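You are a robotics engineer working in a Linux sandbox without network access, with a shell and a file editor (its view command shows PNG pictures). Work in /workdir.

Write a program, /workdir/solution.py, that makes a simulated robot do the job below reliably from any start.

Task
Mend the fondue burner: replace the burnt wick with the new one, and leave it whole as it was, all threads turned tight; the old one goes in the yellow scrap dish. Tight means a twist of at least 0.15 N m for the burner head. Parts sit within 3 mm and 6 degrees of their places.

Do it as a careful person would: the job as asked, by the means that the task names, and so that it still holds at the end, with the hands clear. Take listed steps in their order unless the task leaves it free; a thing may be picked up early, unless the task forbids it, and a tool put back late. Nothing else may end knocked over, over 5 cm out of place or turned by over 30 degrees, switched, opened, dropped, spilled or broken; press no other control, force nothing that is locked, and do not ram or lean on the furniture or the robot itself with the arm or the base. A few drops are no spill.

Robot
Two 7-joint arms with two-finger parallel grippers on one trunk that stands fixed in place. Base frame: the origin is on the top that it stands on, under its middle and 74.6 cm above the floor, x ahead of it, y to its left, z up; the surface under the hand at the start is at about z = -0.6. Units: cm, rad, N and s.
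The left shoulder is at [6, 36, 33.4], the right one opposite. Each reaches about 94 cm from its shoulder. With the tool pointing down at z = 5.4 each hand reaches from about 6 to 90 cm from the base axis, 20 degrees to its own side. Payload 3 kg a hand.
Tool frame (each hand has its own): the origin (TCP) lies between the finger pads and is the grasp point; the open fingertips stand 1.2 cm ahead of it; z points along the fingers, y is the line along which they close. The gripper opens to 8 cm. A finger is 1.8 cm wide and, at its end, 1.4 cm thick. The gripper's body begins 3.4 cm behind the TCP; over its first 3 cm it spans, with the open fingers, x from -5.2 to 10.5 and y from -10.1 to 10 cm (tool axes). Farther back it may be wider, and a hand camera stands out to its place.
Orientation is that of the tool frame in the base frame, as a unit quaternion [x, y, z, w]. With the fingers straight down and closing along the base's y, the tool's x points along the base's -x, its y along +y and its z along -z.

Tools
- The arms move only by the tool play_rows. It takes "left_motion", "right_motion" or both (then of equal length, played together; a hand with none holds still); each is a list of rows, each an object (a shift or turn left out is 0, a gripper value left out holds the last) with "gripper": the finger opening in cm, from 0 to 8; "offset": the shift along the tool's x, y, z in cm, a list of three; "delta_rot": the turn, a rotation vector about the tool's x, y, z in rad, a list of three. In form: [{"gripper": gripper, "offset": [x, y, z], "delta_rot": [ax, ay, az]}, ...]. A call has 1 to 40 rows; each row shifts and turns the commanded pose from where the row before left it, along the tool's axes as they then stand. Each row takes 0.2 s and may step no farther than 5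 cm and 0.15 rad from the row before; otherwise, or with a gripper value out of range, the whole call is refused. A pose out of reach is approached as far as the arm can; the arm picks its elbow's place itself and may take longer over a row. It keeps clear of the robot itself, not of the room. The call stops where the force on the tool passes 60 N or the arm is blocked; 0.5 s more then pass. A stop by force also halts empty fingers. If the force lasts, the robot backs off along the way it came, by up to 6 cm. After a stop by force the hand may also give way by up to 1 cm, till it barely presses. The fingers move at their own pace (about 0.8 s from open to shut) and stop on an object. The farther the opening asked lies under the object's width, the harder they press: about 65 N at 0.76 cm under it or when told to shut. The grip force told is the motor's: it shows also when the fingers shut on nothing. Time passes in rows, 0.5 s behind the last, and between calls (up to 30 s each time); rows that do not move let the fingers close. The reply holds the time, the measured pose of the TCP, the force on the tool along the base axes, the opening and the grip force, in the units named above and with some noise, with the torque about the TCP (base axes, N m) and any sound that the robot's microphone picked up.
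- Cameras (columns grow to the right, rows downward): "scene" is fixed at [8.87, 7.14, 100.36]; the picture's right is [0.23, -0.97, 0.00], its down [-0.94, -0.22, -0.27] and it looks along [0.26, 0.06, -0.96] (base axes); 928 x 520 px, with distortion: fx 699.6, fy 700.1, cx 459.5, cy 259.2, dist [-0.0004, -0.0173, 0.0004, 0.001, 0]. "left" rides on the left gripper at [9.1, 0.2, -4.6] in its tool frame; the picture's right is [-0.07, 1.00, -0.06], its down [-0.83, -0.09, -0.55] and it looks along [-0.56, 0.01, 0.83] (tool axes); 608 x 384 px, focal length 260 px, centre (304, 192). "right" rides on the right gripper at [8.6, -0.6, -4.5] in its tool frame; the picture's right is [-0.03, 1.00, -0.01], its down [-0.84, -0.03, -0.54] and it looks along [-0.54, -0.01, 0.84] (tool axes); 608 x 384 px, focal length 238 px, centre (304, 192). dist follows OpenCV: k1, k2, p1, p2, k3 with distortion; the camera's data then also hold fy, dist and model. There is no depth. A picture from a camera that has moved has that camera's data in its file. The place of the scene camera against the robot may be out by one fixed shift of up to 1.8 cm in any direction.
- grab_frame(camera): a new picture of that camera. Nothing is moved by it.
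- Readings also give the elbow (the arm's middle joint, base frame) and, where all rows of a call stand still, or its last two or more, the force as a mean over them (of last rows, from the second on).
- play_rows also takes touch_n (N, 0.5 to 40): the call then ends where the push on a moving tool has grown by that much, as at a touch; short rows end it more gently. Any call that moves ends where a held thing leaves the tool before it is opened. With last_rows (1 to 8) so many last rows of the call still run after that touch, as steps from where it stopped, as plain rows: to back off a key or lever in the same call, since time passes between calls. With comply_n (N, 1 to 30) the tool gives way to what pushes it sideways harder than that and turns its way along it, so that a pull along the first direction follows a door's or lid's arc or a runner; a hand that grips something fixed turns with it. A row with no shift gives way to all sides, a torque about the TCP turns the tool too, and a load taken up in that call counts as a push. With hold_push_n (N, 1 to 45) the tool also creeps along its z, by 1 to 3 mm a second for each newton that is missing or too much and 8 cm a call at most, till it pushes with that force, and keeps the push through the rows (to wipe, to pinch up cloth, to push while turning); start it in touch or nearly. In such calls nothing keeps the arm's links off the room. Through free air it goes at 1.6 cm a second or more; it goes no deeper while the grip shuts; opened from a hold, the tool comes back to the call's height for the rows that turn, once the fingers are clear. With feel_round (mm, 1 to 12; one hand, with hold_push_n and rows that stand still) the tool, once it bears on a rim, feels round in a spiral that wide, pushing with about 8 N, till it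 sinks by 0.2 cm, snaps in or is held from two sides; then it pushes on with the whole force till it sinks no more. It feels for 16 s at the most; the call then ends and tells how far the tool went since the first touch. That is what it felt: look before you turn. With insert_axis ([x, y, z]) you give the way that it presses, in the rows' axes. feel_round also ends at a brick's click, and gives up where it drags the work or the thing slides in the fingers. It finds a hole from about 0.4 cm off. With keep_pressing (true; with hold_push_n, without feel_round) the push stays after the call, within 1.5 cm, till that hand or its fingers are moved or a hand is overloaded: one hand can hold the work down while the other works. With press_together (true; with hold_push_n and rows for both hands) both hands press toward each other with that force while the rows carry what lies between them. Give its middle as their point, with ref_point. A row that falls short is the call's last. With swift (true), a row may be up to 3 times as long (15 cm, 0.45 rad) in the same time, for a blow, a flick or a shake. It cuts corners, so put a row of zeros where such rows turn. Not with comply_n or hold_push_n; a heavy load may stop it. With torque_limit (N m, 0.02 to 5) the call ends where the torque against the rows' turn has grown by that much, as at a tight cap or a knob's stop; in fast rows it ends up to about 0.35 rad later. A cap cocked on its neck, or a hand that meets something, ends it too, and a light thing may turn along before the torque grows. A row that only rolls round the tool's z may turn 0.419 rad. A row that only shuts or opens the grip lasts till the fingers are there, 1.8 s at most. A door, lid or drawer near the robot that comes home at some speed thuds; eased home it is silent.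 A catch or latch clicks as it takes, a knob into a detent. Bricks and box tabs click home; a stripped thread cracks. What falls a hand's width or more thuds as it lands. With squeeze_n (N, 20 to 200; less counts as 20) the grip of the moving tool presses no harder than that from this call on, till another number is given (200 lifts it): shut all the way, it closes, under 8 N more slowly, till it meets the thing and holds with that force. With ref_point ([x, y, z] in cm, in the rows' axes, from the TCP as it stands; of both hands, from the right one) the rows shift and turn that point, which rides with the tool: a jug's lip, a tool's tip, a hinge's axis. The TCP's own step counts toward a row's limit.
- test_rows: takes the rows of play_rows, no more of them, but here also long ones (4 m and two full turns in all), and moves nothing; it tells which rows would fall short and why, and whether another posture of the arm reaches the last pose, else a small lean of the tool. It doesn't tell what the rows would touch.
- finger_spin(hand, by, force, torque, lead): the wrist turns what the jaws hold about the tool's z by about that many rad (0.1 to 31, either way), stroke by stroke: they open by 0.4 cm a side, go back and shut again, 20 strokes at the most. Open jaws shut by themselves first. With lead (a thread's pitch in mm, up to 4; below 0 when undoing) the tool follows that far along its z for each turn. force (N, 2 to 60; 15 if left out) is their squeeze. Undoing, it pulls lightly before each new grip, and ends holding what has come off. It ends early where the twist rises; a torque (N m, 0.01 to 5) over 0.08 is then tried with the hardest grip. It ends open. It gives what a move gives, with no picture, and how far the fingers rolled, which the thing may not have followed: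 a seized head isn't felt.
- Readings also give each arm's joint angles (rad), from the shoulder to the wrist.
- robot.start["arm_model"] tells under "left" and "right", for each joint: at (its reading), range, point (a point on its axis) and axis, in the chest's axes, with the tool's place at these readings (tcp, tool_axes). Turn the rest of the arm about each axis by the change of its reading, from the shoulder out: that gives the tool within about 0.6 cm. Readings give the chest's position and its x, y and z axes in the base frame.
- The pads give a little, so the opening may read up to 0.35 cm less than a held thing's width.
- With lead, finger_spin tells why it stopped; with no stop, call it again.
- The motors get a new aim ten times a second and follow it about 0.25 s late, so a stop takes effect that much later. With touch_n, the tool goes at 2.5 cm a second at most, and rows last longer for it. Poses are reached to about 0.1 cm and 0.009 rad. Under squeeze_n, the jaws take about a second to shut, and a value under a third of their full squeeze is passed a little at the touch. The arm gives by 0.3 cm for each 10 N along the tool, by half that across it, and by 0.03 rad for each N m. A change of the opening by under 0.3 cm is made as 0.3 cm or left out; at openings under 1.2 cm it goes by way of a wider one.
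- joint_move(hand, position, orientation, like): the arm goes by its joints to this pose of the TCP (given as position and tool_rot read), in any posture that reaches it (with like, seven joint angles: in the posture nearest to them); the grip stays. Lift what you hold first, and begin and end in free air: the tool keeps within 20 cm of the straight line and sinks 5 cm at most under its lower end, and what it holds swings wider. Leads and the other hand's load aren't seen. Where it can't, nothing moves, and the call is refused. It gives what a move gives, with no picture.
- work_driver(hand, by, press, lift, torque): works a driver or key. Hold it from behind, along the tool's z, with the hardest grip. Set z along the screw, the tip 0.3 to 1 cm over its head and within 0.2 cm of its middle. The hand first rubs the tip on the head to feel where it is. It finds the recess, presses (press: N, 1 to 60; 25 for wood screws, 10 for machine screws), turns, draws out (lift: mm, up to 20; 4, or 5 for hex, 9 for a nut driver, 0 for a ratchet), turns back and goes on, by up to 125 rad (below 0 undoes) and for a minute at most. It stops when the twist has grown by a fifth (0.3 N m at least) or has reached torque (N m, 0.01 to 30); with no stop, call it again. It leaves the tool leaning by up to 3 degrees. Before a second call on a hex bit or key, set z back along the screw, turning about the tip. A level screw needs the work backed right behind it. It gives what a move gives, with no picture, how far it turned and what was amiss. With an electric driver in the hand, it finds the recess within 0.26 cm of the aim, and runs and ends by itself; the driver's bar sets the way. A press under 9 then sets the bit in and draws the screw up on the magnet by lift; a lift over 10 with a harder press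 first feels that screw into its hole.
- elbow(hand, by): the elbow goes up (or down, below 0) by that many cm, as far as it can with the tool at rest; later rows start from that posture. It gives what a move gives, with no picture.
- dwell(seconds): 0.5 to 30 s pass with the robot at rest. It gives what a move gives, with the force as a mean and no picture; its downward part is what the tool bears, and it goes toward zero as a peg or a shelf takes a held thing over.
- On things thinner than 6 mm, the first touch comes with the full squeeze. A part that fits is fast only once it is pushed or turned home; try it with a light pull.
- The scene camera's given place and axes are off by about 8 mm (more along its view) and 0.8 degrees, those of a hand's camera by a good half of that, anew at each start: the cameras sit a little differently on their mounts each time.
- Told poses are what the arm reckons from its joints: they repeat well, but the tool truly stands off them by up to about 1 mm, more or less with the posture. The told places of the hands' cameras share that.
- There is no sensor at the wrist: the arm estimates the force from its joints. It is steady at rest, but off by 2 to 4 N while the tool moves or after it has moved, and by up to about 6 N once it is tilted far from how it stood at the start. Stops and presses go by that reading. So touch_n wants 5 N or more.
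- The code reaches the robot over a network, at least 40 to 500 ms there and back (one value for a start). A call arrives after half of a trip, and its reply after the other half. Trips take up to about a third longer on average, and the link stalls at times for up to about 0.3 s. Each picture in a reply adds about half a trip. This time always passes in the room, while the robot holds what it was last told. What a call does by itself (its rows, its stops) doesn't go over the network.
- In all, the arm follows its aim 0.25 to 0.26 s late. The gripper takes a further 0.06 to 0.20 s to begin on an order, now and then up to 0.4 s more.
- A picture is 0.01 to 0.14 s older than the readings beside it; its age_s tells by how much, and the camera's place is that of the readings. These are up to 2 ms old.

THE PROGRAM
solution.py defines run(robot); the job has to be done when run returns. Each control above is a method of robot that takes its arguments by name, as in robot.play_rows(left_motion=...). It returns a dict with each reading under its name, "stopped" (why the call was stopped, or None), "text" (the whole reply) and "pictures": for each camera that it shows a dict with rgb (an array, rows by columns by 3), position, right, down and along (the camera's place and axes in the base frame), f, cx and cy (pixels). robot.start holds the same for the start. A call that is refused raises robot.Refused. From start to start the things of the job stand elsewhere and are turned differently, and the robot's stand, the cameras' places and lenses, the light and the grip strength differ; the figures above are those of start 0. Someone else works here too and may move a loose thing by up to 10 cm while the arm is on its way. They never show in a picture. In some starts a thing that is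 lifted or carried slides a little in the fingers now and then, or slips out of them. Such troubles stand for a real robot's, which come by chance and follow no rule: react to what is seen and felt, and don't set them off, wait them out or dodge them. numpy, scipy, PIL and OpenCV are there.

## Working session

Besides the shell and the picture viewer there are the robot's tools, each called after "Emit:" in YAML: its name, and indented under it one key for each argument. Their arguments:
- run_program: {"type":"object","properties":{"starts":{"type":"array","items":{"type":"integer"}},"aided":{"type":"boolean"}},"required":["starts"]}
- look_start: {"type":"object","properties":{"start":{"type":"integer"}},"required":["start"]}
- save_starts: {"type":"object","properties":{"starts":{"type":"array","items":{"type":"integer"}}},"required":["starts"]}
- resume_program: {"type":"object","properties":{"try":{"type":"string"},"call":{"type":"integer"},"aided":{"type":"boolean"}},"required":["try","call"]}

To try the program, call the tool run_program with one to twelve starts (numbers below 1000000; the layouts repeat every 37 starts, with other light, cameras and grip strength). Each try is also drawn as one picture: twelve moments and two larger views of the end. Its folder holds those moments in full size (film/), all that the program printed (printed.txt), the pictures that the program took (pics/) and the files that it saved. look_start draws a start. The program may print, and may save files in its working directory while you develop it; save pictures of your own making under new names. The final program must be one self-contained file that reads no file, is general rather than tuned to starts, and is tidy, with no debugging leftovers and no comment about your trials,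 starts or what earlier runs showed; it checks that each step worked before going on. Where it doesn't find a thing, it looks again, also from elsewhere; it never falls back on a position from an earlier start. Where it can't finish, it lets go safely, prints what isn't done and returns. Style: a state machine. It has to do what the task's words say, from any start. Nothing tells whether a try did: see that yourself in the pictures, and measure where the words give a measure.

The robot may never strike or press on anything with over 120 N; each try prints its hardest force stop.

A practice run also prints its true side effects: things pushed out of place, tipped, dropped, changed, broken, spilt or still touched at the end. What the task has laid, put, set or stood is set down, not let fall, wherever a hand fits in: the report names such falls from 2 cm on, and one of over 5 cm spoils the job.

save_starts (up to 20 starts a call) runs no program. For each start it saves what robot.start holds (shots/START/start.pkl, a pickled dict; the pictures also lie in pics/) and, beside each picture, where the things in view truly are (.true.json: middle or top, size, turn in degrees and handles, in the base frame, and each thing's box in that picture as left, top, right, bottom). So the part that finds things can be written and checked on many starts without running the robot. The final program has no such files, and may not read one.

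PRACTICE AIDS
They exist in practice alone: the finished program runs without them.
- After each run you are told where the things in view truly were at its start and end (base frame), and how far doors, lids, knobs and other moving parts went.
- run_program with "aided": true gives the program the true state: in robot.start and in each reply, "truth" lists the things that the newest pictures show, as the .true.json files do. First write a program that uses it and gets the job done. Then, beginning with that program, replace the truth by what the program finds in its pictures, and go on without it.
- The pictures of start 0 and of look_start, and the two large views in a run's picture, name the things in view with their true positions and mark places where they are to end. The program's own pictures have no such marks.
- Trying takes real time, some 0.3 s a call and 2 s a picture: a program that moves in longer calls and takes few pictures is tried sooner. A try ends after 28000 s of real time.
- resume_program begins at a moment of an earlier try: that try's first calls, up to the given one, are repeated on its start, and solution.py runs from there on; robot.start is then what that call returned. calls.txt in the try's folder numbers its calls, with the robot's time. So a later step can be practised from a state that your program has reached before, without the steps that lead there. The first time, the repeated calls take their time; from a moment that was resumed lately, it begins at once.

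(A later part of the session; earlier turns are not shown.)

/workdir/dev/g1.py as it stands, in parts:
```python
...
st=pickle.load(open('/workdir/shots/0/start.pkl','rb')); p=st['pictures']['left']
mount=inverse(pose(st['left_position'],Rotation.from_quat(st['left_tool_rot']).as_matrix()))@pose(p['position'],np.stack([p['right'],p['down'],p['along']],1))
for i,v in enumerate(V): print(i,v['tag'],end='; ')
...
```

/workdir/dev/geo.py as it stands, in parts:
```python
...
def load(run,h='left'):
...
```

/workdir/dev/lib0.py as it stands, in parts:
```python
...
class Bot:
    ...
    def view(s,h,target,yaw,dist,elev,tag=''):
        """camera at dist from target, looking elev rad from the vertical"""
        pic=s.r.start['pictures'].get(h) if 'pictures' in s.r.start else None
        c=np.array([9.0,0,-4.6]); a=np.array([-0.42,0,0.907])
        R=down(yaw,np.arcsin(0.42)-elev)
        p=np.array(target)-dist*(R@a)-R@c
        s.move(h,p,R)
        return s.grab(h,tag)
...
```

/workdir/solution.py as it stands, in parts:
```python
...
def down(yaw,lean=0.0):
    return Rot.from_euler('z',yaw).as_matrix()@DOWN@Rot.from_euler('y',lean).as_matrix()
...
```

```bash
cd /workdir && for r in 006_start0 012_start0; do echo == $r; sed -n '/^def run/,$p' runs/$r/solution.py; cut -c1-260 runs/$r/printed.txt | sed -E 's/ q \[[^]]*\]//; s/stopped in row/row/' | tail -46 | cut -c1-190; done
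```

```text
== 006_start0
def run(robot):
    b=Bot(robot); h='left'
    def yaws():
        b.grab(h); print('      head',b.truth['burner head']['yaw'],b.truth['burner head']['foot_top_z'],'stand',b.truth['burner stand']['yaw'],b.truth['burner stand']['centre'])
    try:
        b.play(h,[{}]*6,tag='press',hold_push_n=30,keep_pressing=True)
        for i in range(8):
            b.play(h,[{'delta_rot':[0,0,-0.02]}]*2+[{},{}],tag='undo',hold_push_n=30,keep_pressing=True); yaws()
        for i in range(3):
            b.play(h,[{'delta_rot':[0,0,-0.1]}]*5+[{},{}],tag='undo .5',hold_push_n=30,keep_pressing=True); yaws()
        b.play(h,[{'delta_rot':[0,0,0.1]}]*14+[{},{}],tag='do 1.4',hold_push_n=30,keep_pressing=True); yaws()
        for i in range(24):
            b.play(h,[{'delta_rot':[0,0,0.025]}]*2+[{},{}],tag='do',hold_push_n=40,keep_pressing=True); yaws()
    finally:
        pass
do t 107.4 p [35.23, 0.35, 7.34] F [-9.2, 7.9, 38.8] T [0.26, -0.06, 0.24] w 2.53 65.2 j7 0.806 stop  []
      head -74.0 [3.1, 6.8] stand -93.0 [35.3, 0.4, 5.3]
do t 109.4 p [35.23, 0.35, 7.34] F [-9.6, 7.2, 38.8] T [0.25, -0.11, 0.3] w 2.53 65.2 j7 0.763 stop  []
      head -77.0 [3.1, 6.8] stand -93.0 [35.3, 0.4, 5.3]
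do t 111.5 p [35.23, 0.35, 7.34] F [-9.8, 8.2, 41.1] T [0.23, -0.1, 0.29] w 2.53 64.9 j7 0.723 stop  []
      head -80.0 [3.1, 6.8] stand -93.0 [35.3, 0.4, 5.3]
do t 113.5 p [35.23, 0.36, 7.33] F [-10.2, 8.1, 40.8] T [0.27, -0.24, 0.27] w 2.53 65.1 j7 0.682 stop  []
      head -83.0 [3.1, 6.8] stand -93.0 [35.3, 0.4, 5.3]
do t 115.5 p [35.23, 0.36, 7.33] F [-10.9, 8.8, 40.3] T [0.02, -0.32, 0.27] w 2.53 65.6 j7 0.642 stop  []
      head -85.0 [3.1, 6.8] stand -93.0 [35.3, 0.4, 5.3]
do t 117.5 p [35.24, 0.36, 7.33] F [-9.6, 7.6, 38.1] T [0.19, -0.22, 0.26] w 2.53 65.3 j7 0.595 stop  []
      head -89.0 [3.1, 6.8] stand -93.0 [35.3, 0.4, 5.3]
do t 119.6 p [35.24, 0.36, 7.33] F [-9.1, 8.3, 37.3] T [0.09, -0.16, 0.34] w 2.53 65.5 j7 0.553 stop  []
      head -91.0 [3.1, 6.8] stand -93.0 [35.3, 0.4, 5.3]
do t 121.6 p [35.27, 0.35, 7.32] F [-10.5, 9.3, 39.8] T [-0.18, -0.22, 0.7] w 2.53 64.8 j7 0.517 stop  []
      head -93.0 [3.1, 6.8] stand -93.0 [35.3, 0.3, 5.3]
do t 123.6 p [35.27, 0.35, 7.29] F [-6.9, 10.0, 39.9] T [-0.05, -0.13, 0.76] w 2.53 65.2 j7 0.483 stop  []
      head -93.0 [3.1, 6.8] stand -93.0 [35.3, 0.3, 5.3]
do t 125.7 p [35.3, 0.34, 7.23] F [-7.5, 9.0, 39.8] T [0.07, -0.15, 0.68] w 2.5 64.6 j7 0.438 stop  []
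      head -93.0 [3.1, 6.8] stand -93.0 [35.3, 0.3, 5.3]
do t 127.7 p [35.38, 0.25, 7.25] F [-8.1, 8.0, 41.2] T [-0.09, -0.11, 0.91] w 2.5 65.2 j7 0.394 stop  []
      head -95.0 [3.1, 6.8] stand -95.0 [35.4, 0.2, 5.3]
do t 129.7 p [35.45, 0.17, 7.23] F [-4.0, 6.0, 39.9] T [-0.02, -0.16, 0.99] w 2.5 65.2 j7 0.363 stop  []
      head -96.0 [3.1, 6.8] stand -96.0 [35.5, 0.2, 5.3]
do t 131.7 p [35.48, 0.13, 7.23] F [-4.4, 5.6, 40.0] T [-0.08, -0.15, 0.95] w 2.5 65.8 j7 0.319 stop  []
      head -98.0 [3.1, 6.8] stand -98.0 [35.5, 0.1, 5.3]
do t 133.8 p [35.51, 0.12, 7.22] F [-3.0, 3.0, 39.1] T [-0.11, -0.15, 1.02] w 2.5 65.5 j7 0.276 stop  []
      head -99.0 [3.1, 6.8] stand -99.0 [35.5, 0.1, 5.3]
do t 135.8 p [35.51, 0.11, 7.22] F [-3.8, 3.2, 41.8] T [0.02, -0.2, 1.09] w 2.46 64.8 j7 0.229 stop  []
      head -101.0 [3.1, 6.8] stand -101.0 [35.5, 0.1, 5.3]
do t 137.8 p [35.54, 0.09, 7.22] F [-1.4, 2.8, 38.9] T [-0.06, -0.17, 1.05] w 2.46 64.9 j7 0.194 stop  []
      head -102.0 [3.1, 6.8] stand -102.0 [35.6, 0.1, 5.3]
do t 139.8 p [35.53, 0.06, 7.23] F [-3.8, 4.0, 42.0] T [-0.05, -0.21, 1.11] w 2.46 65.4 j7 0.145 stop  []
      head -105.0 [3.1, 6.8] stand -105.0 [35.6, 0.0, 5.3]
do t 141.8 p [35.53, 0.05, 7.23] F [-1.1, 0.6, 39.9] T [-0.01, -0.14, 1.23] w 2.46 64.8 j7 0.103 stop  []
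      head -107.0 [3.1, 6.8] stand -107.0 [35.6, 0.0, 5.3]
do t 143.8 p [35.54, 0.06, 7.23] F [-3.5, 3.1, 40.3] T [-0.09, -0.16, 1.26] w 2.46 64.7 j7 0.059 stop  []
      head -110.0 [3.1, 6.8] stand -110.0 [35.6, 0.0, 5.3]
do t 145.9 p [35.52, 0.03, 7.23] F [-3.0, 1.0, 39.9] T [-0.15, -0.02, 1.25] w 2.46 64.7 j7 0.019 stop  []
      head -112.0 [3.1, 6.8] stand -112.0 [35.6, 0.0, 5.3]
do t 147.9 p [35.54, 0.04, 7.23] F [-3.1, 0.5, 39.7] T [-0.11, -0.07, 1.29] w 2.46 64.9 j7 -0.023 stop  []
      head -115.0 [3.1, 6.8] stand -115.0 [35.6, 0.0, 5.3]
do t 149.9 p [35.56, -0.01, 7.24] F [-2.7, 0.9, 38.8] T [-0.19, 0.01, 1.22] w 2.46 64.8 j7 -0.068 stop  []
      head -117.0 [3.1, 6.8] stand -117.0 [35.6, 0.0, 5.3]
do t 152.0 p [35.57, -0.04, 7.24] F [-2.4, 0.6, 39.0] T [-0.07, 0.03, 1.25] w 2.46 64.5 j7 -0.106 stop  []
      head -120.0 [3.1, 6.8] stand -120.0 [35.6, -0.1, 5.3]
== 012_start0
def run(robot):
    b=Bot(robot); h='left'
    b.call(h,'dwell',seconds=0.5)
    c=np.array([35.27,0.50,0]); yaw=np.radians(9)
    R=down(yaw)
    b.move(h,c+11*Z,step=0.4,touch_n=10); b.move(h,c+11*Z,R)
    for off in ([0.25,0,0],[0,0.15,0],[-0.1,-0.1,0],[0,0,0],[0.1,0,0]):
        b.move(h,c+off+9.0*Z,R,step=0.5)
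        b.play(h,[{'offset':[0,0,0.1]}]*18,tag='off %s'%off,touch_n=5)
        r=b.play(h,[{}]*3,tag='feel',hold_push_n=10,feel_round=3); print(r['t'],r['stopped'])
        b.grab(h,'on cup'); b.tr('burner head','burner stand')
        assert b.last['left_width']>2
        if off[0]!=0.1: b.play(h,[{'offset':[0,0,-0.3]}]*4)
    for i in range(6):
        r=b.play(h,[{'delta_rot':[0,0,0.15]}]*20,tag='do',hold_push_n=15,torque_limit=0.3); print(r['t'],r['stopped'])
        b.grab(h,'turning'); b.tr('burner head','burner stand')
        if r['stopped']: break
        b.play(h,[{'gripper':3.5},{'offset':[0,0,-0.2]}]+[{'delta_rot':[0,0,-0.3]}]*10,tag='back')
        b.play(h,[{'offset':[0,0,0.1]}]*8,tag='again',touch_n=5)
        b.play(h,[{'offset':[0,0,-0.05]},{'gripper':0}],tag='shut')
    r=b.play(h,[{}]*4+[{'delta_rot':[0,0,0.03]}]*30,tag='tight',hold_push_n=35,torque_limit=0.45); print(r['t'],r['stopped'])
    b.grab(h,'spun'); b.tr('burner head','burner stand')
do [34.95, 0.67, 7.75] F [-1.7, -3.4, 13.8] Tz 0.07 w 2.5 j7 -1.847  
240.7 None
   T burner head [34.9, 0.6, 5.3] -73.0 0
   T burner stand [34.9, 0.6, 5.3] -81.0 0
back [34.87, 0.68, 7.73] F [-2.6, -2.3, 9.7] Tz 0.08 w 3.52 j7 0.874  
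again [34.85, 0.84, 7.77] F [-1.2, 0.6, 2.2] Tz 0.04 w 3.49 j7 0.878 row 3 (left hand): the force on the tool changed by as much 
shut [34.81, 0.98, 7.82] F [-1.0, 0.9, 2.5] Tz 0.04 w 2.5 j7 0.89  
do [35.09, 0.92, 7.7] F [-1.8, 2.8, 15.2] Tz 0.24 w 2.5 j7 -1.796  
254.5 None
   T burner head [34.9, 0.8, 5.3] -74.0 0
   T burner stand [34.9, 0.8, 5.3] -80.0 0
back [34.91, 0.7, 7.73] F [-0.8, -1.9, 11.4] Tz 0.04 w 3.52 j7 0.918  
again [34.91, 0.69, 7.74] F [-0.6, 1.4, 1.7] Tz 0.02 w 3.49 j7 0.918 row 3 (left hand): the force on the tool changed by as much 
shut [34.91, 0.69, 7.75] F [-1.3, 1.7, 0.9] Tz 0.05 w 2.5 j7 0.918  
do [35.27, 0.4, 7.6] F [4.7, -3.8, 14.1] Tz 0.22 w 2.5 j7 -1.742  
269.6 None
   T burner head [35.0, 0.3, 5.3] -81.0 0
   T burner stand [35.0, 0.3, 5.3] -83.0 0
back [35.01, 0.46, 7.71] F [-4.4, -1.6, 14.0] Tz 0.17 w 3.52 j7 0.944  
again [34.99, 0.56, 7.71] F [-0.8, 0.2, 1.3] Tz 0.11 w 3.49 j7 0.942 row 3 (left hand): the force on the tool changed by as much 
shut [34.93, 0.68, 7.79] F [-1.3, -0.7, 2.3] Tz 0.07 w 2.5 j7 0.949  
do [35.3, 0.53, 7.61] F [4.9, 0.2, 14.3] Tz 0.19 w 2.5 j7 -1.709  
281.6 None
   T burner head [35.0, 0.4, 5.3] -81.0 0
   T burner stand [35.0, 0.4, 5.3] -81.0 0
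back [34.85, 0.48, 7.71] F [-5.2, -1.9, 12.7] Tz 0.12 w 3.49 j7 0.993  
again [34.92, 0.64, 7.73] F [-1.9, -0.5, 1.4] Tz 0.15 w 3.49 j7 0.986 row 3 (left hand): the force on the tool changed by as much 
shut [34.88, 0.72, 7.75] F [-1.2, 0.0, 1.5] Tz 0.23 w 2.5 j7 0.997  
do [35.05, 0.68, 7.63] F [-2.2, 5.3, 13.7] Tz 0.27 w 2.5 j7 -1.665  
293.5 None
   T burner head [35.0, 0.6, 5.3] -78.0 0
   T burner stand [35.0, 0.7, 5.3] -81.0 0
back [35.01, 0.61, 7.73] F [-1.8, 1.5, 8.6] Tz 0.01 w 3.49 j7 1.031  
again [34.97, 0.65, 7.74] F [-1.1, 0.7, 1.7] Tz 0.03 w 3.52 j7 1.031 row 3 (left hand): the force on the tool changed by as much 
shut [34.98, 0.65, 7.76] F [-1.2, 0.5, 1.5] Tz 0.02 w 2.5 j7 1.038  
do [34.99, 0.64, 7.61] F [-3.2, 4.8, 16.9] Tz 0.1 w 2.5 j7 -1.623  
307.7 None
   T burner head [35.0, 0.6, 5.3] -80.0 0
   T burner stand [35.0, 0.6, 5.3] -81.0 0
back [34.97, 0.62, 7.7] F [-4.5, 2.8, 13.7] Tz 0.07 w 3.46 j7 1.058  
again [34.99, 0.63, 7.71] F [-1.8, 1.2, 1.6] Tz 0.11 w 3.49 j7 1.054 row 3 (left hand): the force on the tool changed by as much 
shut [34.98, 0.71, 7.75] F [-1.7, 1.4, 0.3] Tz 0.16 w 2.5 j7 1.063  
tight [35.04, 0.57, 7.7] F [-6.4, 10.5, 37.1] Tz 0.15 w 2.5 j7 0.274  
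322.3 None
   T burner head [35.1, 0.6, 5.4] 40.0 0
   T burner stand [35.1, 0.6, 5.3] -81.0 0
```

```bash
cd /workdir && cat > src/a_geometry.py <<'E'
"""Mend the fondue burner: take it apart, scrap the burnt wick, fit the new one and build it up again.

Lengths are in cm, angles in rad, forces in N. A pose is a 4 x 4 matrix in the base frame.
The file runs from the bottom up: shapes, sight, the arms, the workplace, handling, and the state machine.
"""
from collections import Counter, namedtuple
from enum import Enum, IntEnum
from itertools import product

import cv2
import numpy as np
from scipy import ndimage
from scipy.spatial.transform import Rotation

UP = np.array([0.0, 0.0, 1.0])
THIRD = 2 * np.pi / 3


class Mishap(Exception):
    """A step did not work out and has to be tried again."""


# ---------------------------------------------------------------- poses

def pose(position=(0, 0, 0), axes=np.eye(3)):
    matrix = np.eye(4)
    matrix[:3, :3], matrix[:3, 3] = axes, position
    return matrix


def turn(rotvec):
    return cv2.Rodrigues(np.asarray(rotvec, float))[0]


def rotvec_of(axes):
    return Rotation.from_matrix(axes).as_rotvec()


def inverse(matrix):
    return np.linalg.inv(matrix)


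def apply(matrix, points):
    return np.asarray(points, float) @ matrix[:3, :3].T + matrix[:3, 3]


def shifted(matrix, by):
    return pose(by) @ matrix


def at_height(matrix, z):
    return shifted(matrix, (z - matrix[2, 3]) * UP)


def backed_off(tool, distance):
    return tool @ pose(-distance * UP)


def heading(angle):
    return np.array([np.cos(angle), np.sin(angle), 0.0])


def bearing(vector):
    return np.arctan2(vector[1], vector[0])


def wrap(angle, period=2 * np.pi):
    return (angle + period / 2) % period - period / 2


def tilt_of(matrix):
    return np.arccos(np.clip(matrix[2, 2], -1, 1))


def swing(start, end):
    """The shortest turn, as a rotation vector, that takes one unit vector to another."""
    axis = np.cross(start, end)
    sine = np.linalg.norm(axis)
    axis = axis / sine if sine > 1e-9 else np.array([1.0, 0.0, 0.0])
    return axis * np.arctan2(sine, start @ end)


def apart(first, second):
    """The distance and the angle between two poses."""
    between = inverse(first) @ second
    return np.linalg.norm(between[:3, 3]), np.linalg.norm(rotvec_of(between[:3, :3]))


def flat_distance(first, second):
    return np.linalg.norm(np.asarray(first)[..., :2] - np.asarray(second)[..., :2], axis=-1)


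def flat_grid(half_x, half_y, step):
    """Points of the plane z = 0 round the origin."""
    xs, ys = (step * np.arange(-int(half / step), int(half / step) + 1) for half in (half_x, half_y))
    return np.array([(x, y, 0.0) for x in xs for y in ys])


# ---------------------------------------------------------------- shapes

Colour = IntEnum("Colour", "GREEN RED YELLOW COPPER CREAM BLACK STEEL BROWN", start=0)


def slab(origin, rays, low, high):
    """Where rays enter and leave the space between two parallel planes."""
    rays = np.where(np.abs(rays) < 1e-9, 1e-9, rays)
    first, second = (low - origin) / rays, (high - origin) / rays
    return np.minimum(first, second), np.maximum(first, second)


def outside_by(beyond):
    """A signed distance, from how far points lie beyond each pair of faces."""
    return np.linalg.norm(np.maximum(beyond, 0), axis=1) + np.minimum(beyond.max(1), 0)


class Tube(namedtuple("Tube", "colour radius low high bore at sharp", defaults=(0.0, np.zeros(3), True))):
    """An upright cylinder, hollow if it has a bore. Only sharp solids are matched with edges in pictures."""

    def raised(self, by):
        return self._replace(low=self.low + by, high=self.high + by)

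    def ring(self, radius, z):
        angles = np.linspace(0, 2 * np.pi, 16 if radius < 1 else 40 if radius < 3.5 else 90, endpoint=False)
        radial = np.stack([np.cos(angles), np.sin(angles), 0 * angles], 1)
        return self.at + radius * radial + z * UP, np.stack([-radial[:, 1], radial[:, 0], 0 * angles], 1)

    def edges(self, eye):
        """Points and tangents of the rims and of the two flanks as seen from the eye."""
        pieces = [self.ring(r, z) for r in (self.radius, self.bore) if r for z in (self.low, self.high)]
        distance = flat_distance(eye, self.at)
        if distance > self.radius:
            count = 14 if self.high - self.low > 1.9 else 5
            heights = np.linspace(self.low, self.high, count + 2)[1:-1, None] * UP
            for side in (-1, 1):
                radial = heading(bearing(eye - self.at) + side * np.arccos(self.radius / distance))
                pieces.append((self.at + self.radius * radial + heights, np.tile(UP, (count, 1))))
        return pieces

    def surface(self):
        heights = np.linspace(self.low, self.high, int(self.high - self.low) + 2)
        radii = np.arange(self.radius, self.bore, -1.0)[1:]
        return np.vstack([self.ring(self.radius, z)[0][::2] for z in heights]
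                         + [self.ring(r, self.high)[0][::3] for r in radii])

    def hit(self, origin, rays, shrink):
        """How far along each ray the tube begins; inf where it is missed."""
        offset = (origin - self.at)[:2]
        a = np.maximum(rays[:, 0] ** 2 + rays[:, 1] ** 2, 1e-12)
        b = rays[:, :2] @ offset

        def within(radius):
            root = np.sqrt(np.maximum(b * b - a * (offset @ offset - radius ** 2), 0))
            return (-b - root) / a, (-b + root) / a

        near, far = slab(origin[2], rays[:, 2], self.low + shrink, self.high - shrink)
        wall_in, wall_out = within(self.radius - shrink)
        near, far = np.maximum(near, wall_in), np.minimum(far, wall_out)
        if self.bore:
            bore_in, bore_out = within(self.bore + shrink)
            near = np.where((bore_in <= near) & (near < bore_out), bore_out, near)
        return np.where((near < far) & (near > 0), near, np.inf)

    def distance(self, points):
        radial, z = flat_distance(points, self.at), points[:, 2]
        wall = np.maximum(radial - self.radius, self.bore - radial) if self.bore else radial - self.radius
        return outside_by(np.stack([wall, np.maximum(self.low - z, z - self.high)], 1))


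class Bar(namedtuple("Bar", "colour low high frame sharp", defaults=(np.eye(4), True))):
    """A box between two corners, in a frame of its own."""

    def raised(self, by):
        return self._replace(frame=shifted(self.frame, by * UP))

    def at_shares(self, shares):
        return apply(self.frame, self.low + shares * np.subtract(self.high, self.low))

    def edges(self, eye=None):
        pieces = []
        for axis in range(3):
            along = np.linspace(0.12, 0.88, 12 if self.high[axis] - self.low[axis] > 2.8 else 4)
            shares = np.roll(list(product(along, (0, 1), (0, 1))), axis, axis=1)
            pieces.append((self.at_shares(shares), np.tile(self.frame[:3, axis], (len(shares), 1))))
        return pieces

    def surface(self):
        counts = (np.subtract(self.high, self.low) / 1.2).astype(int) + 2
        return self.at_shares(np.array(list(product(*(np.linspace(0, 1, count) for count in counts)))))

    def hit(self, origin, rays, shrink):
        axes = self.frame[:3, :3]
        near, far = slab((origin - self.frame[:3, 3]) @ axes, rays @ axes,
                         np.add(self.low, shrink), np.subtract(self.high, shrink))
        near, far = near.max(1), far.min(1)
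        return np.where((near < far) & (near > 0), near, np.inf)

    def distance(self, points):
        local = (points - self.frame[:3, 3]) @ self.frame[:3, :3]
        return outside_by(np.maximum(self.low - local, local - self.high))


class Shape:
    """Solids that belong together. A thing's origin is the middle of its underside."""

    def __init__(self, *solids):
        self.solids = solids
        self.points = np.vstack([solid.surface() for solid in solids])
        self.height = self.points[:, 2].max()
        self.radius = np.linalg.norm(self.points[:, :2], axis=1).max()


class Body(namedtuple("Body", "shape pose scale", defaults=(1.0,))):
    """A shape at a place."""

    @property
    def matrix(self):
        return self.pose * [self.scale, self.scale, self.scale, 1]

    @property
    def position(self):
        return self.pose[:3, 3]

    @property
    def middle(self):
        return apply(self.matrix, self.shape.height / 2 * UP)

    @property
    def points(self):
        return apply(self.matrix, self.shape.points)

    def moved(self, motion):
        return self._replace(pose=motion @ self.pose)

    def resting_at(self, spot):
        """The same body with its middle over the spot and its lowest point level with it."""
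        return self.moved(pose(spot - np.array([*self.middle[:2], self.points[:, 2].min()])))

    def gap_to(self, points):
        local = apply(inverse(self.matrix), points)
        return self.scale * min(solid.distance(local).min(initial=np.inf) for solid in self.shape.solids)


def cast(bodies, origin, rays, shrink=0.0):
    """For each ray: how far along it the first body lies, that body's number and its colour there (or -1)."""
    depth = np.full(len(rays), np.inf)
    owner, colour = np.full(len(rays), -1), np.full(len(rays), -1)
    for number, body in enumerate(bodies):
        into = inverse(body.matrix)
        local_origin, local_rays = apply(into, origin), rays @ into[:3, :3].T
        for solid in body.shape.solids:
            reach = solid.hit(local_origin, local_rays, shrink)
            nearer = reach < depth
            depth[nearer], owner[nearer], colour[nearer] = reach[nearer], number, solid.colour
    return depth, owner, colour


E
cat > src/b_things.py <<'E'
# ---------------------------------------------------------------- the things of the job
# These are proportions; the true size is measured at each start.

def all_round(count):
    return [pose(axes=turn(2 * np.pi * k / count * UP)) for k in range(count)]


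POSTS = [apply(frame, (6.85, 0, 0)) for frame in all_round(3)]
PLATE = Tube(Colour.RED, 8.05, 0, 0.95)
HEAD_SHOULDER = 2.95
THREAD_LENGTH = 0.53
THREAD_PITCH_MM = 3
DISH_FLOOR = 0.4
BOARD_THICKNESS = 1.15
FINGERTIP = 1.2

# grip: where the TCP holds it; width and opening: of the jaws, shut on it and round it; seat: its height in the
# burner; period: the turn after which it looks the same (0 if round); two_way: either end may be up.
Kind = namedtuple("Kind", "shape period seat grip width opening squeeze two_way", defaults=(None,) * 5 + (False,))

STAND, SUPPORT, SNUFFER, HEAD = "burner stand", "pot support", "snuffer", "burner head"
OLD_WICK, NEW_WICK, DISH = "burnt wick", "new wick", "scrap dish"


def wick(colour):
    return Kind(Shape(Tube(colour, 1.69, 0, 2.85)), period=0, seat=1.9,
                grip=(0, 0, 2.95), width=3.33, opening=4.8, squeeze=20, two_way=True)


KINDS = {
    STAND: Kind(Shape(PLATE, Tube(Colour.RED, 2.04, 0.95, 2.45, sharp=False), Tube(Colour.STEEL, 2.04, 2.45, 3.47, 1.8),
                      *(Tube(Colour.BLACK, 0.56, 0.95, 8.49, at=post) for post in POSTS),
                      *(Tube(Colour.STEEL, 0.38, 8.49, 9.53, at=post, sharp=False) for post in POSTS)), period=THIRD),
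    SUPPORT: Kind(Shape(Tube(Colour.BLACK, 5.5, 0, 1.13, 4.755), Tube(Colour.BLACK, 1.2, 0, 1.13),
                        *(Tube(Colour.BLACK, 0.9, 0, 1.13, 0.5, post) for post in POSTS),
                        *(Bar(Colour.BLACK, (0.8, -0.45, 0.05), (6, 0.45, 1.08), frame) for frame in all_round(3))),
                  period=THIRD, seat=8.49, grip=(2.6, 0, 1.35), width=0.93, opening=2.6, squeeze=200),
    SNUFFER: Kind(Shape(Tube(Colour.STEEL, 1.68, 0, 1.28), Tube(Colour.BROWN, 0.68, 1.28, 2.72)),
                  period=0, seat=5.43, grip=(0, 0, 2.78), width=1.31, opening=3.2, squeeze=30),
    HEAD: Kind(Shape(Tube(Colour.COPPER, 2.47, 0, 2.88), Tube(Colour.COPPER, 1.27, HEAD_SHOULDER, 3.73, 1.0)),
               period=0, seat=2.48, grip=(0, 0, 4.22), width=2.52, opening=3.8, squeeze=200),
    OLD_WICK: wick(Colour.BLACK),
    NEW_WICK: wick(Colour.CREAM),
    DISH: Kind(Shape(Bar(Colour.YELLOW, (-4.3, -4.3, 0), (4.3, 4.3, DISH_FLOOR), sharp=False),
                     *(Bar(Colour.YELLOW, (4.3, -4.2, 0), (4.7, 4.2, 2.1), frame) for frame in all_round(4))),
               period=np.pi / 2),
}

PALM = Shape(Bar(Colour.STEEL, (-2.1, -10.1, -10), (2.1, 10.1, -3.4)),
             Bar(Colour.STEEL, (-3.3, -10.5, -11), (3.3, 10.5, -6.4)),
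             Bar(Colour.STEEL, (-5.2, -3, -11), (10.5, 3, -3.4)),
             Bar(Colour.STEEL, (6.5, -5, -11), (12, 5, -3.4)),
             Tube(Colour.STEEL, 6, -30, -9))


def fingers(width):
    inner = width / 2
    return Shape(*(Bar(colour, low, high, frame) for frame in all_round(2) for colour, low, high in (
        (Colour.BLACK, (-0.85, inner, -0.6), (0.85, inner + 0.96, FINGERTIP)),
        (Colour.STEEL, (-0.9, inner + 0.96, -0.6), (0.9, inner + 1.4, FINGERTIP)),
        (Colour.STEEL, (-1, inner + 0.2, -3.4), (1, inner + 2.6, -0.6)))))


E
cat > src/c_sight.py <<'E'
# ---------------------------------------------------------------- sight

BOARD_RGB = np.array([0.40, 0.48, 0.385], np.float32)

# The stages of a fit: how far edges are looked for, and how closely they have to agree (both in pixels).
FROM_AFAR = ((16, 7), (12, 4), (8, 2.5), (5, 1.5), (4, 1.0), (4, 0.8))
FROM_NEAR = FROM_AFAR[2:]

Match = namedtuple("Match", "body camera_error score")


class Camera(namedtuple("Camera", "pose focal centre")):
    @property
    def eye(self):
        return self.pose[:3, 3]

    def corrected(self, error):
        """The error is a shift and a turn in the camera's axes and a share of the focal length."""
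        return Camera(self.pose @ pose(error[:3], turn(error[3:6])), self.focal * (1 + error[6]), self.centre)

    def project(self, points):
        local = (points - self.eye) @ self.pose[:3, :3]
        return local[..., :2] / np.maximum(local[..., 2:], 0.01) * self.focal + self.centre

    def rays(self, pixels):
        return np.c_[(pixels - self.centre) / self.focal, np.ones(len(pixels))] @ self.pose[:3, :3].T


class View:
    """A picture with its camera, the fingers that are in it, and a mask for each colour."""

    def __init__(self, picture, camera_error=np.zeros(7), hand=()):
        focal, centre = np.array([picture["f"], picture.get("fy", picture["f"])]), (picture["cx"], picture["cy"])
        axes = np.stack([picture["right"], picture["down"], picture["along"]], 1)
        self.camera = Camera(pose(picture["position"], axes), focal, np.subtract(centre, 0.5)).corrected(camera_error)
        self.hand = list(hand)
        self.rgb = np.asarray(picture["rgb"], np.float32) / 255
        if "dist" in picture:
            lens = np.array([[focal[0], 0, centre[0]], [0, focal[1], centre[1]], [0, 0, 1]])
            self.rgb = cv2.undistort(self.rgb, lens, np.asarray(picture["dist"], float))
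        self.tones = np.log(self.rgb + 0.24)
        self.masks = colour_masks(self.rgb)

    def balance(self, board_points):
        """Take the light's cast and brightness out of the masks, by the look of the green board."""
        pixels = self.camera.project(board_points)
        columns, rows = np.round(pixels[self.contains(pixels)]).astype(int).T
        samples = self.rgb[rows, columns]
        for _ in range(2):
            green = self.masks[Colour.GREEN, rows, columns]
            if green.sum() > 15:
                self.masks = colour_masks(self.rgb * BOARD_RGB / np.median(samples[green], axis=0))

    def contains(self, pixels, border=1):
        return ((pixels >= border) & (pixels < np.array(self.rgb.shape[1::-1]) - 1 - border)).all(-1)

    def shows(self, colours, pixels):
        inside = self.contains(pixels)
        index = np.where(inside[..., None], pixels + 0.5, 0).astype(int)
        return self.masks[colours, index[..., 1], index[..., 0]] & inside

    def sample(self, pixels):
        pixels = pixels.astype(np.float32)
        return cv2.remap(self.tones, pixels[..., 0], pixels[..., 1], cv2.INTER_CUBIC, borderMode=cv2.BORDER_REPLICATE)


def colour_masks(rgb):
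    hue, saturation, value = cv2.split(cv2.cvtColor(cv2.GaussianBlur(rgb, (0, 0), 0.8), cv2.COLOR_RGB2HSV))
    green = (hue > 62) & (hue < 190) & (saturation * value > 0.035)
    return np.array([
        green,
        ((hue < 12) | (hue > 330)) & (saturation > 0.4),
        (hue > 28) & (hue < 60) & (saturation > 0.45),
        (hue > 8) & (hue < 55) & (saturation > 0.45),
        (saturation < 0.3) & (value > 0.5) & ~(green & (saturation > 0.1) & (hue > 85)),
        (value < 0.36) & (saturation * value < 0.12) & ~green,
        (saturation < 0.25) & ~green,
        (hue < 45) & (saturation > 0.22) & (saturation < 0.75)])


def likeness(view, body, others, offsets=np.zeros((1, 3))):
    """For each shift of the body: how much more of its colours the picture shows on it than round it."""
    corners = view.camera.project(body.points)
    low, high = np.maximum(corners.min(0), -30), np.minimum(corners.max(0), np.add(view.rgb.shape[1::-1], 30))
    if view.contains(corners).mean() < 0.4:
        return np.zeros(len(offsets))
    pitch = (high - low).max() / (16 + 2.5 * body.shape.radius)
    grid = np.stack(np.meshgrid(*(np.arange(a - 3 * pitch, b + 3 * pitch, pitch) for a, b in zip(low, high))), -1)
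    _, owner, colour = (layer.reshape(grid.shape[:2]) for layer in cast(
        [body, *others, *view.hand], view.camera.eye, view.camera.rays(grid.reshape(-1, 2))))
    on = (owner == 0) & view.contains(grid)
    gap, nearest = ndimage.distance_transform_edt(~on, return_indices=True)
    around = (owner < 0) & (gap <= 3) & view.contains(grid)
    if on.sum() < 20:
        return np.zeros(len(offsets))
    colour = colour[tuple(nearest)]
    moves = (view.camera.project(body.middle + offsets) - view.camera.project(body.middle))[:, None]
    return (view.shows(colour[on], grid[on] + moves).mean(1)
            - view.shows(colour[around], grid[around] + moves).sum(1) / max(around.sum(), 30))


def outline(view, camera, body, others):
    """The body's edges that should show in a picture: their points, pixels, normals and the colours on both sides."""
    eye = apply(inverse(body.matrix), camera.eye)
    points, tangents = map(np.vstack, zip(*(
        piece for solid in body.shape.solids if solid.sharp for piece in solid.edges(eye))))
    points, ahead = apply(body.matrix, points), apply(body.matrix, points + 0.01 * tangents)
    bodies = [body, *others, *view.hand]
    seen = (cast(bodies, camera.eye, points - camera.eye, 0.02)[0] > 1) & view.contains(camera.project(points), 4)
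    points, pixels = points[seen], camera.project(points[seen])
    normals = (camera.project(ahead[seen]) - pixels)[:, ::-1] * (-1, 1)
    normals /= np.linalg.norm(normals, axis=1, keepdims=True) + 1e-12
    beside = np.vstack([pixels + step * normals for step in (-4, -1, 1, 4)])
    _, owner, colour = (layer.reshape(4, -1) for layer in cast(bodies, camera.eye, camera.rays(beside)))
    crease = (colour[0] == colour[3]) & (colour[1] != Colour.BLACK)
    keep = ((colour[1] != colour[2]) | crease) & (owner <= len(others)).all(0)
    return points[keep], pixels[keep], normals[keep], colour[1:3, keep]


def edges_across(view, pixels, normals, colours, reach):
    """Edges on lines across the outline: their offsets in pixels, and how much each looks like the edge sought."""
    steps = np.arange(-reach - 1, reach + 1.1, 0.5)
    lines = pixels[:, None] + steps[:, None] * normals[:, None]
    tangents = (normals[:, ::-1] * (1, -1))[:, None]
    profiles = sum(view.sample(lines + along * tangents) for along in (-1.5, 0, 1.5)) / 3
    slope = 2 * np.linalg.norm(ndimage.gaussian_filter1d(profiles, 1.4, axis=1, order=1), axis=2)
    before, here, after = slope[:, :-2], slope[:, 1:-1], slope[:, 2:]
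    peak = (here > before) & (here >= after)
    offsets = steps[1:-1] + peak * 0.25 * (before - after) / np.minimum(before - 2 * here + after, -1e-9)
    strength = peak * here ** 2 / (here ** 2 + 0.05 ** 2) * np.sqrt(here / (here.max(1, keepdims=True) + 1e-6))
    border = (colours[0] != colours[1])[:, None]
    for colour, side in zip(colours[:, :, None], (-2.5, 2.5)):
        inner, outer = (view.shows(colour, lines[:, 1:-1] + step * normals[:, None]) for step in (side, -side))
        strength *= np.where(border & (colour >= 0) & ~inner, np.where(outer, 0.1, 0.4), 1)
    return offsets, strength


def spreads(shift, spin, size=0.0, camera=(0.0,) * 7):
    """How far a fit may change a body's place, turn and size, and the camera's error. 0 holds a value fixed."""
    return np.array([*shift, *spin, size, *camera])


def fit(views, body, others, spread, stages=FROM_AFAR, frame=None):
    """Move a body till its edges lie on those in the pictures. Shift and turn are reckoned in the given frame."""
    frame = pose(body.position) if frame is None else frame
    free = np.flatnonzero(spread)
    prior = np.diag(spread[free] ** -2.0)

    def changed(values):
        motion = frame @ pose(values[:3], turn(values[3:6])) @ inverse(frame)
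        return body.moved(motion)._replace(scale=body.scale * (1 + values[6]))

    def measure(view, values, reach):
        now = changed(values)
        points, pixels, normals, colours = outline(view, view.camera.corrected(values[7:]), now, others)
        if len(points) < 12:
            return None
        local = apply(inverse(now.matrix), points)
        nudged = [view.camera.corrected(trial[7:]).project(apply(changed(trial).matrix, local))
                  for trial in values + 1e-5 * np.eye(len(values))[free]]
        return (((nudged - pixels) * normals).sum(2).T / 1e-5, *edges_across(view, pixels, normals, colours, reach))

    change = np.zeros(len(spread))
    for reach, blur in stages:
        measured = [measure(view, change, reach) for view in views]
        if any(each is None for each in measured):
            return Match(body, np.zeros(7), 0.0)
        slopes, offsets, strength = map(np.vstack, zip(*measured))
        step = np.zeros(len(free))
        for _ in range(8):
            pull = strength * np.exp(-0.5 * ((offsets - (slopes @ step)[:, None]) / blur) ** 2)
            support = pull.sum(1)
            weighted = slopes.T / (support + 0.2) / (2 * blur) ** 2
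            step = np.linalg.solve(weighted * support @ slopes + prior,
                                   weighted @ (pull * offsets).sum(1) - prior @ change[free])
        change[free] += step
    per_view = np.split(support > 0.2, np.cumsum([len(each[0]) for each in measured])[:-1])
    return Match(changed(change), change[7:], min(found.mean() for found in per_view))


E
```

```text
(no output)
```

```bash
cd /workdir && cat > src/d_workplace.py <<'E'
# ---------------------------------------------------------------- the workplace

MAP_STEP = 0.5
MAP = np.stack(np.meshgrid(np.arange(-10, 95, MAP_STEP), np.arange(-75, 75, MAP_STEP), [0.0]), -1)[:, :, 0]
TILE = 5.0

LIKE_ENOUGH = 0.3
FITS_WELL = 0.55


def ring_mean(layer, inner, outer):
    """For each cell of a map: the mean of the cells between two distances from it."""
    steps = np.arange(-outer, outer + 0.01, MAP_STEP)
    distance = np.hypot(*np.meshgrid(steps, steps))
    ring = (distance >= inner) & (distance <= outer)
    return cv2.filter2D(layer.astype(np.float32), -1, ring / ring.sum())


def ways_to_rest(kind, tumbled):
    """The turns in which a thing may be found: upright, or after a fall also lying or upside down."""
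    if kind.period:
        return [turn(yaw * UP) for yaw in np.arange(0, kind.period, 0.175)]
    ways = [np.eye(3)]
    if tumbled:
        ways += [turn(np.pi / 2 * heading(yaw)) for yaw in np.arange(0, np.pi if kind.two_way else 2 * np.pi, np.pi / 6)]
        ways += [] if kind.two_way else [turn([np.pi, 0, 0])]
    return ways


class Workplace:
    """What is known of the board and of the things on it, all of it from pictures and touch."""

    def __init__(self):
        self.things = {}
        self.mounted = [OLD_WICK, HEAD, SNUFFER, SUPPORT]
        self.board = None  # the pose of the middle of its top; x points at the leaflet
        self.board_half = None

    def body(self, name):
        """A thing where it was last seen. The stand comes with all that is mounted on it."""
        if name == STAND:
            on_it = [solid.raised(KINDS[part].seat) for part in self.mounted for solid in KINDS[part].shape.solids]
            return self.things[STAND]._replace(shape=Shape(*KINDS[STAND].shape.solids, *on_it))
        return self.seated(name) if name in self.mounted else self.things[name]

    def seated(self, name):
        stand = self.things[STAND]
        return Body(KINDS[name].shape, shifted(stand.pose, KINDS[name].seat * stand.scale * UP), stand.scale)

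    def all_but(self, name):
        return [self.body(other) for other in self.things if other != name]

    def unmount(self, name):
        if name in self.mounted:
            self.things[name] = self.seated(name)
            self.mounted.remove(name)

    def mount(self, name):
        if name not in self.mounted:
            del self.things[name]
            self.mounted.append(name)

    def board_points(self, margin=1.5, step=1.0):
        return apply(self.board, flat_grid(*(self.board_half - margin), step))

    def level(self, points):
        """The height of the board, or beside it of the table, under each point."""
        on_board = (np.abs(apply(inverse(self.board), points)[..., :2]) < self.board_half).all(-1)
        return self.board[2, 3] - BOARD_THICKNESS * ~on_board

    def ground(self, point, name=None):
        """Where a thing would come to rest under a point."""
        rise = 0.0
        if name not in (STAND, DISH):
            for other, radius, height in ((STAND, PLATE.radius, PLATE.high), (DISH, 4.5, DISH_FLOOR)):
                if other in self.things and flat_distance(point, self.things[other].position) < radius:
                    rise = height
        return np.array([point[0], point[1], self.level(point) + rise])

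    def leaflet(self, board=None, step=2.5):
        """The nearest that the leaflet's face can stand: it leans back from just behind the board."""
        y, z = np.meshgrid(np.arange(-20, 46, step), np.arange(0, 28, step))
        return apply(self.board if board is None else board, np.stack([self.board_half[0] + 1.5 + 0.3 * z, y, z], -1))

    def obstacles(self, but):
        bodies = [self.things[name]._replace(shape=KINDS[name].shape) for name in self.things if name != but]
        bodies += [self.seated(name) for name in self.mounted if name != but]
        return np.vstack([body.points for body in bodies] + [self.leaflet().reshape(-1, 3)])

    def free_spots(self, name):
        """Places on the board where a part can wait, the handiest first."""
        radius = KINDS[name].shape.radius
        spots = self.board_points(margin=radius + 2)
        spots = spots[apply(inverse(self.board), spots)[:, 0] < 6.5]
        cost = flat_distance(spots, self.things[STAND].position)
        for other, body in self.things.items():
            if other != name:
                gap = flat_distance(spots, body.position) - body.shape.radius - radius
                cost += np.where(gap < (4 if other == STAND else 2.5), np.inf, 0)
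                cost += 2 * np.maximum(14 - gap, 0) * (other in (DISH, NEW_WICK))
        return spots[[k for k in np.argsort(cost) if np.isfinite(cost[k])]]

    def in_dish(self, name):
        inside = apply(inverse(self.things[DISH].matrix), self.things[name].middle)
        return np.abs(inside[:2]).max() < 3.2 and inside[2] < 2.7

    def find_burner(self, view):
        """Look for a red plate with green all round it, and for the board from there."""
        ground = MAP + PLATE.high * UP
        pixels = view.camera.project(ground)
        red, green = view.shows(Colour.RED, pixels), view.shows(Colour.GREEN, pixels)
        score = (ring_mean(red, 0, 7.5) - ring_mean(red, 9.5, 12)) * ring_mean(green, 9.5, 12)
        if score.max() < 0.2:
            return False
        middle = ground.reshape(-1, 3)[score.argmax()]
        self.things[STAND] = Body(KINDS[STAND].shape, pose(middle))
        view.balance(middle + flat_grid(11, 11, 1))
        self.measure_board([view])
        turned = self.board @ pose(axes=turn(np.pi * UP))
        self.board = max((self.board, turned), key=lambda board: self.print_density(view, board))
        return True

    def print_density(self, view, board):
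        """How busy the picture is where the leaflet would be if the board lay this way round."""
        pixels = view.camera.project(self.leaflet(board, step=0.7))
        changes = np.linalg.norm(np.diff(view.sample(pixels), axis=1), axis=2)
        return np.mean((changes > 0.2) & view.contains(pixels)[:, 1:])

    def measure_board(self, views):
        middle = self.things[STAND].position
        ground = MAP + middle[2] * UP
        green = np.any([view.shows(Colour.GREEN, view.camera.project(ground)) for view in views], axis=0)
        under_stand = flat_distance(ground, middle) < 10
        patches, _ = ndimage.label(ndimage.binary_opening(green | under_stand, iterations=3))
        cells = ground[patches == patches[under_stand].max()]
        centre, size, degrees = cv2.minAreaRect(cells[:, :2].astype(np.float32))
        across = np.radians(degrees) + (np.pi / 2 if size[0] > size[1] else 0)
        if self.board is not None and heading(across) @ self.board[:3, 0] < 0:
            across += np.pi
        self.board, self.board_half = pose((*centre, middle[2]), turn(across * UP)), np.sort(size) / 2 + 1.0

    def sightings(self, name, view, round_about, reach, tumbled=True):
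        """The places within reach of a point where the picture looks most like the thing, the best first."""
        kind, others = KINDS[name], self.all_but(name)
        scale = 1.0 if name == DISH else self.things[STAND].scale
        colours = np.array([[solid.colour] for solid in kind.shape.solids[:2]])
        offsets, found = flat_grid(TILE / 2, TILE / 2, 0.5), []
        for tile in round_about + flat_grid(reach, reach, TILE):
            spot = self.ground(tile, name)
            if view.shows(colours, view.camera.project(spot + offsets + UP)).mean() < 0.02:
                continue
            near = [body for body in others if flat_distance(body.position, spot) < 20]
            for axes in ways_to_rest(kind, tumbled):
                body = Body(self.body(name).shape if name == STAND else kind.shape, pose(axes=axes), scale)
                body = body.resting_at(spot)
                scores = likeness(view, body, near, offsets)
                found.append((scores.max(), body.moved(pose(offsets[scores.argmax()]))))
        return [body for score, body in sorted(found, key=lambda each: -each[0]) if score > 0.7 * LIKE_ENOUGH]

    def match(self, name, views, body):
        """Fit a resting thing to the pictures. Gives its merit, 0 if it isn't there, and the fitted body."""
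        others, yaw = self.all_but(name), 0.2 if KINDS[name].period else 0
        lift = 0.03 if name == STAND else 0.3 if len(views) == 1 else 1.0
        upright = tilt_of(body.pose) < 0.6
        level = body._replace(pose=pose(body.position, turn(swing(body.pose[:3, 2], UP)) @ body.pose[:3, :3]))
        best = fit(views, level if upright else body, others,
                   spreads((1, 1, lift), (0, 0, yaw if upright else 0.3), size=0.04 * (name == DISH)))
        if name not in (STAND, DISH):
            start = best.body if tilt_of(body.pose) < 0.1 else body
            tipped = fit(views, start, others, spreads((1, 1, lift), (0.25, 0.25, yaw)),
                         frame=pose(start.middle, start.pose[:3, :3]))
            if tipped.score > best.score + 0.04 and apart(tipped.body.pose, best.body.pose)[1] > 0.06:
                best = tipped
        alike = max(likeness(view, best.body, others)[0] for view in views)
        return (best.score + alike / 2) * (best.score > FITS_WELL and alike > LIKE_ENOUGH), best.body

    def confirm(self, name, views):
        """Refine a thing's place, if it is still about where it was."""
        merit, body = self.match(name, views, self.body(name))
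        if merit:
            self.things[name] = body
        return merit > 0

    def spot(self, name, view, reach=15):
        """Find a thing in a hand's picture: where it was, else on its seat, else anywhere within reach."""
        last = self.body(name)
        matches = [self.match(name, [view], last)]
        if matches[0][0] < 1:
            guesses = self.sightings(name, view, last.middle, reach)[:6]
            guesses += [self.seated(name)] if KINDS[name].seat else []
            matches += [self.match(name, [view], guess) for guess in guesses]
        merit, body = max(matches, key=lambda each: each[0])
        if merit:
            self.things[name] = body
        return merit > 0


E
cat > src/e_arm.py <<'E'
# ---------------------------------------------------------------- the arms

OVERHEAD = 44.0
ROWS_PER_CALL = 40
ARM_GIVE = 0.027  # cm for each newton along the tool

# Steps per row of 0.2 s.
BRISK, STEADY, GENTLE, CREEP = 3.5, 1.8, 0.4, 0.1


def pointing_down(yaw, lean=0.0):
    """Tool axes with the camera facing along yaw. A positive lean tips the hand away from its camera."""
    return turn(yaw * UP) @ np.diag([-1.0, 1.0, -1.0]) @ turn([0, lean, 0])


class Arm:
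    """One arm, with what it holds. It keeps the held thing's place in `things` up to date."""

    def __init__(self, robot, side, things):
        self.robot, self.side, self.things = robot, side, things
        self.outward = 1 if side == "left" else -1
        self.shoulder = np.add(robot.start["chest position"], robot.start["arm_model"][side]["point"][0])
        self.camera_error = np.zeros(7)
        self.calibrated = False
        self.held = None
        self.held_pose = None  # in the tool frame
        self.held_width = 0.0
        self.read(robot.start)

    def read(self, reply):
        def reading(name):
            return np.asarray(reply[f"{self.side}_{name}"], float)

        self.pose = pose(reading("position"), Rotation.from_quat(reading("tool_rot")).as_matrix())
        self.aim = self.pose
        self.width, self.joints = float(reading("width")), reading("joint angles")
        self.push, self.twist = (-reading(name) @ self.pose[:3, 2] for name in ("ft_force", "wrist_torque"))
        self.stopped = reply["stopped"] or ""
        if self.held:
            self.hold(self.held, self.held_pose)
            if self.width < self.held_width - 0.6 or "left the tool" in self.stopped:
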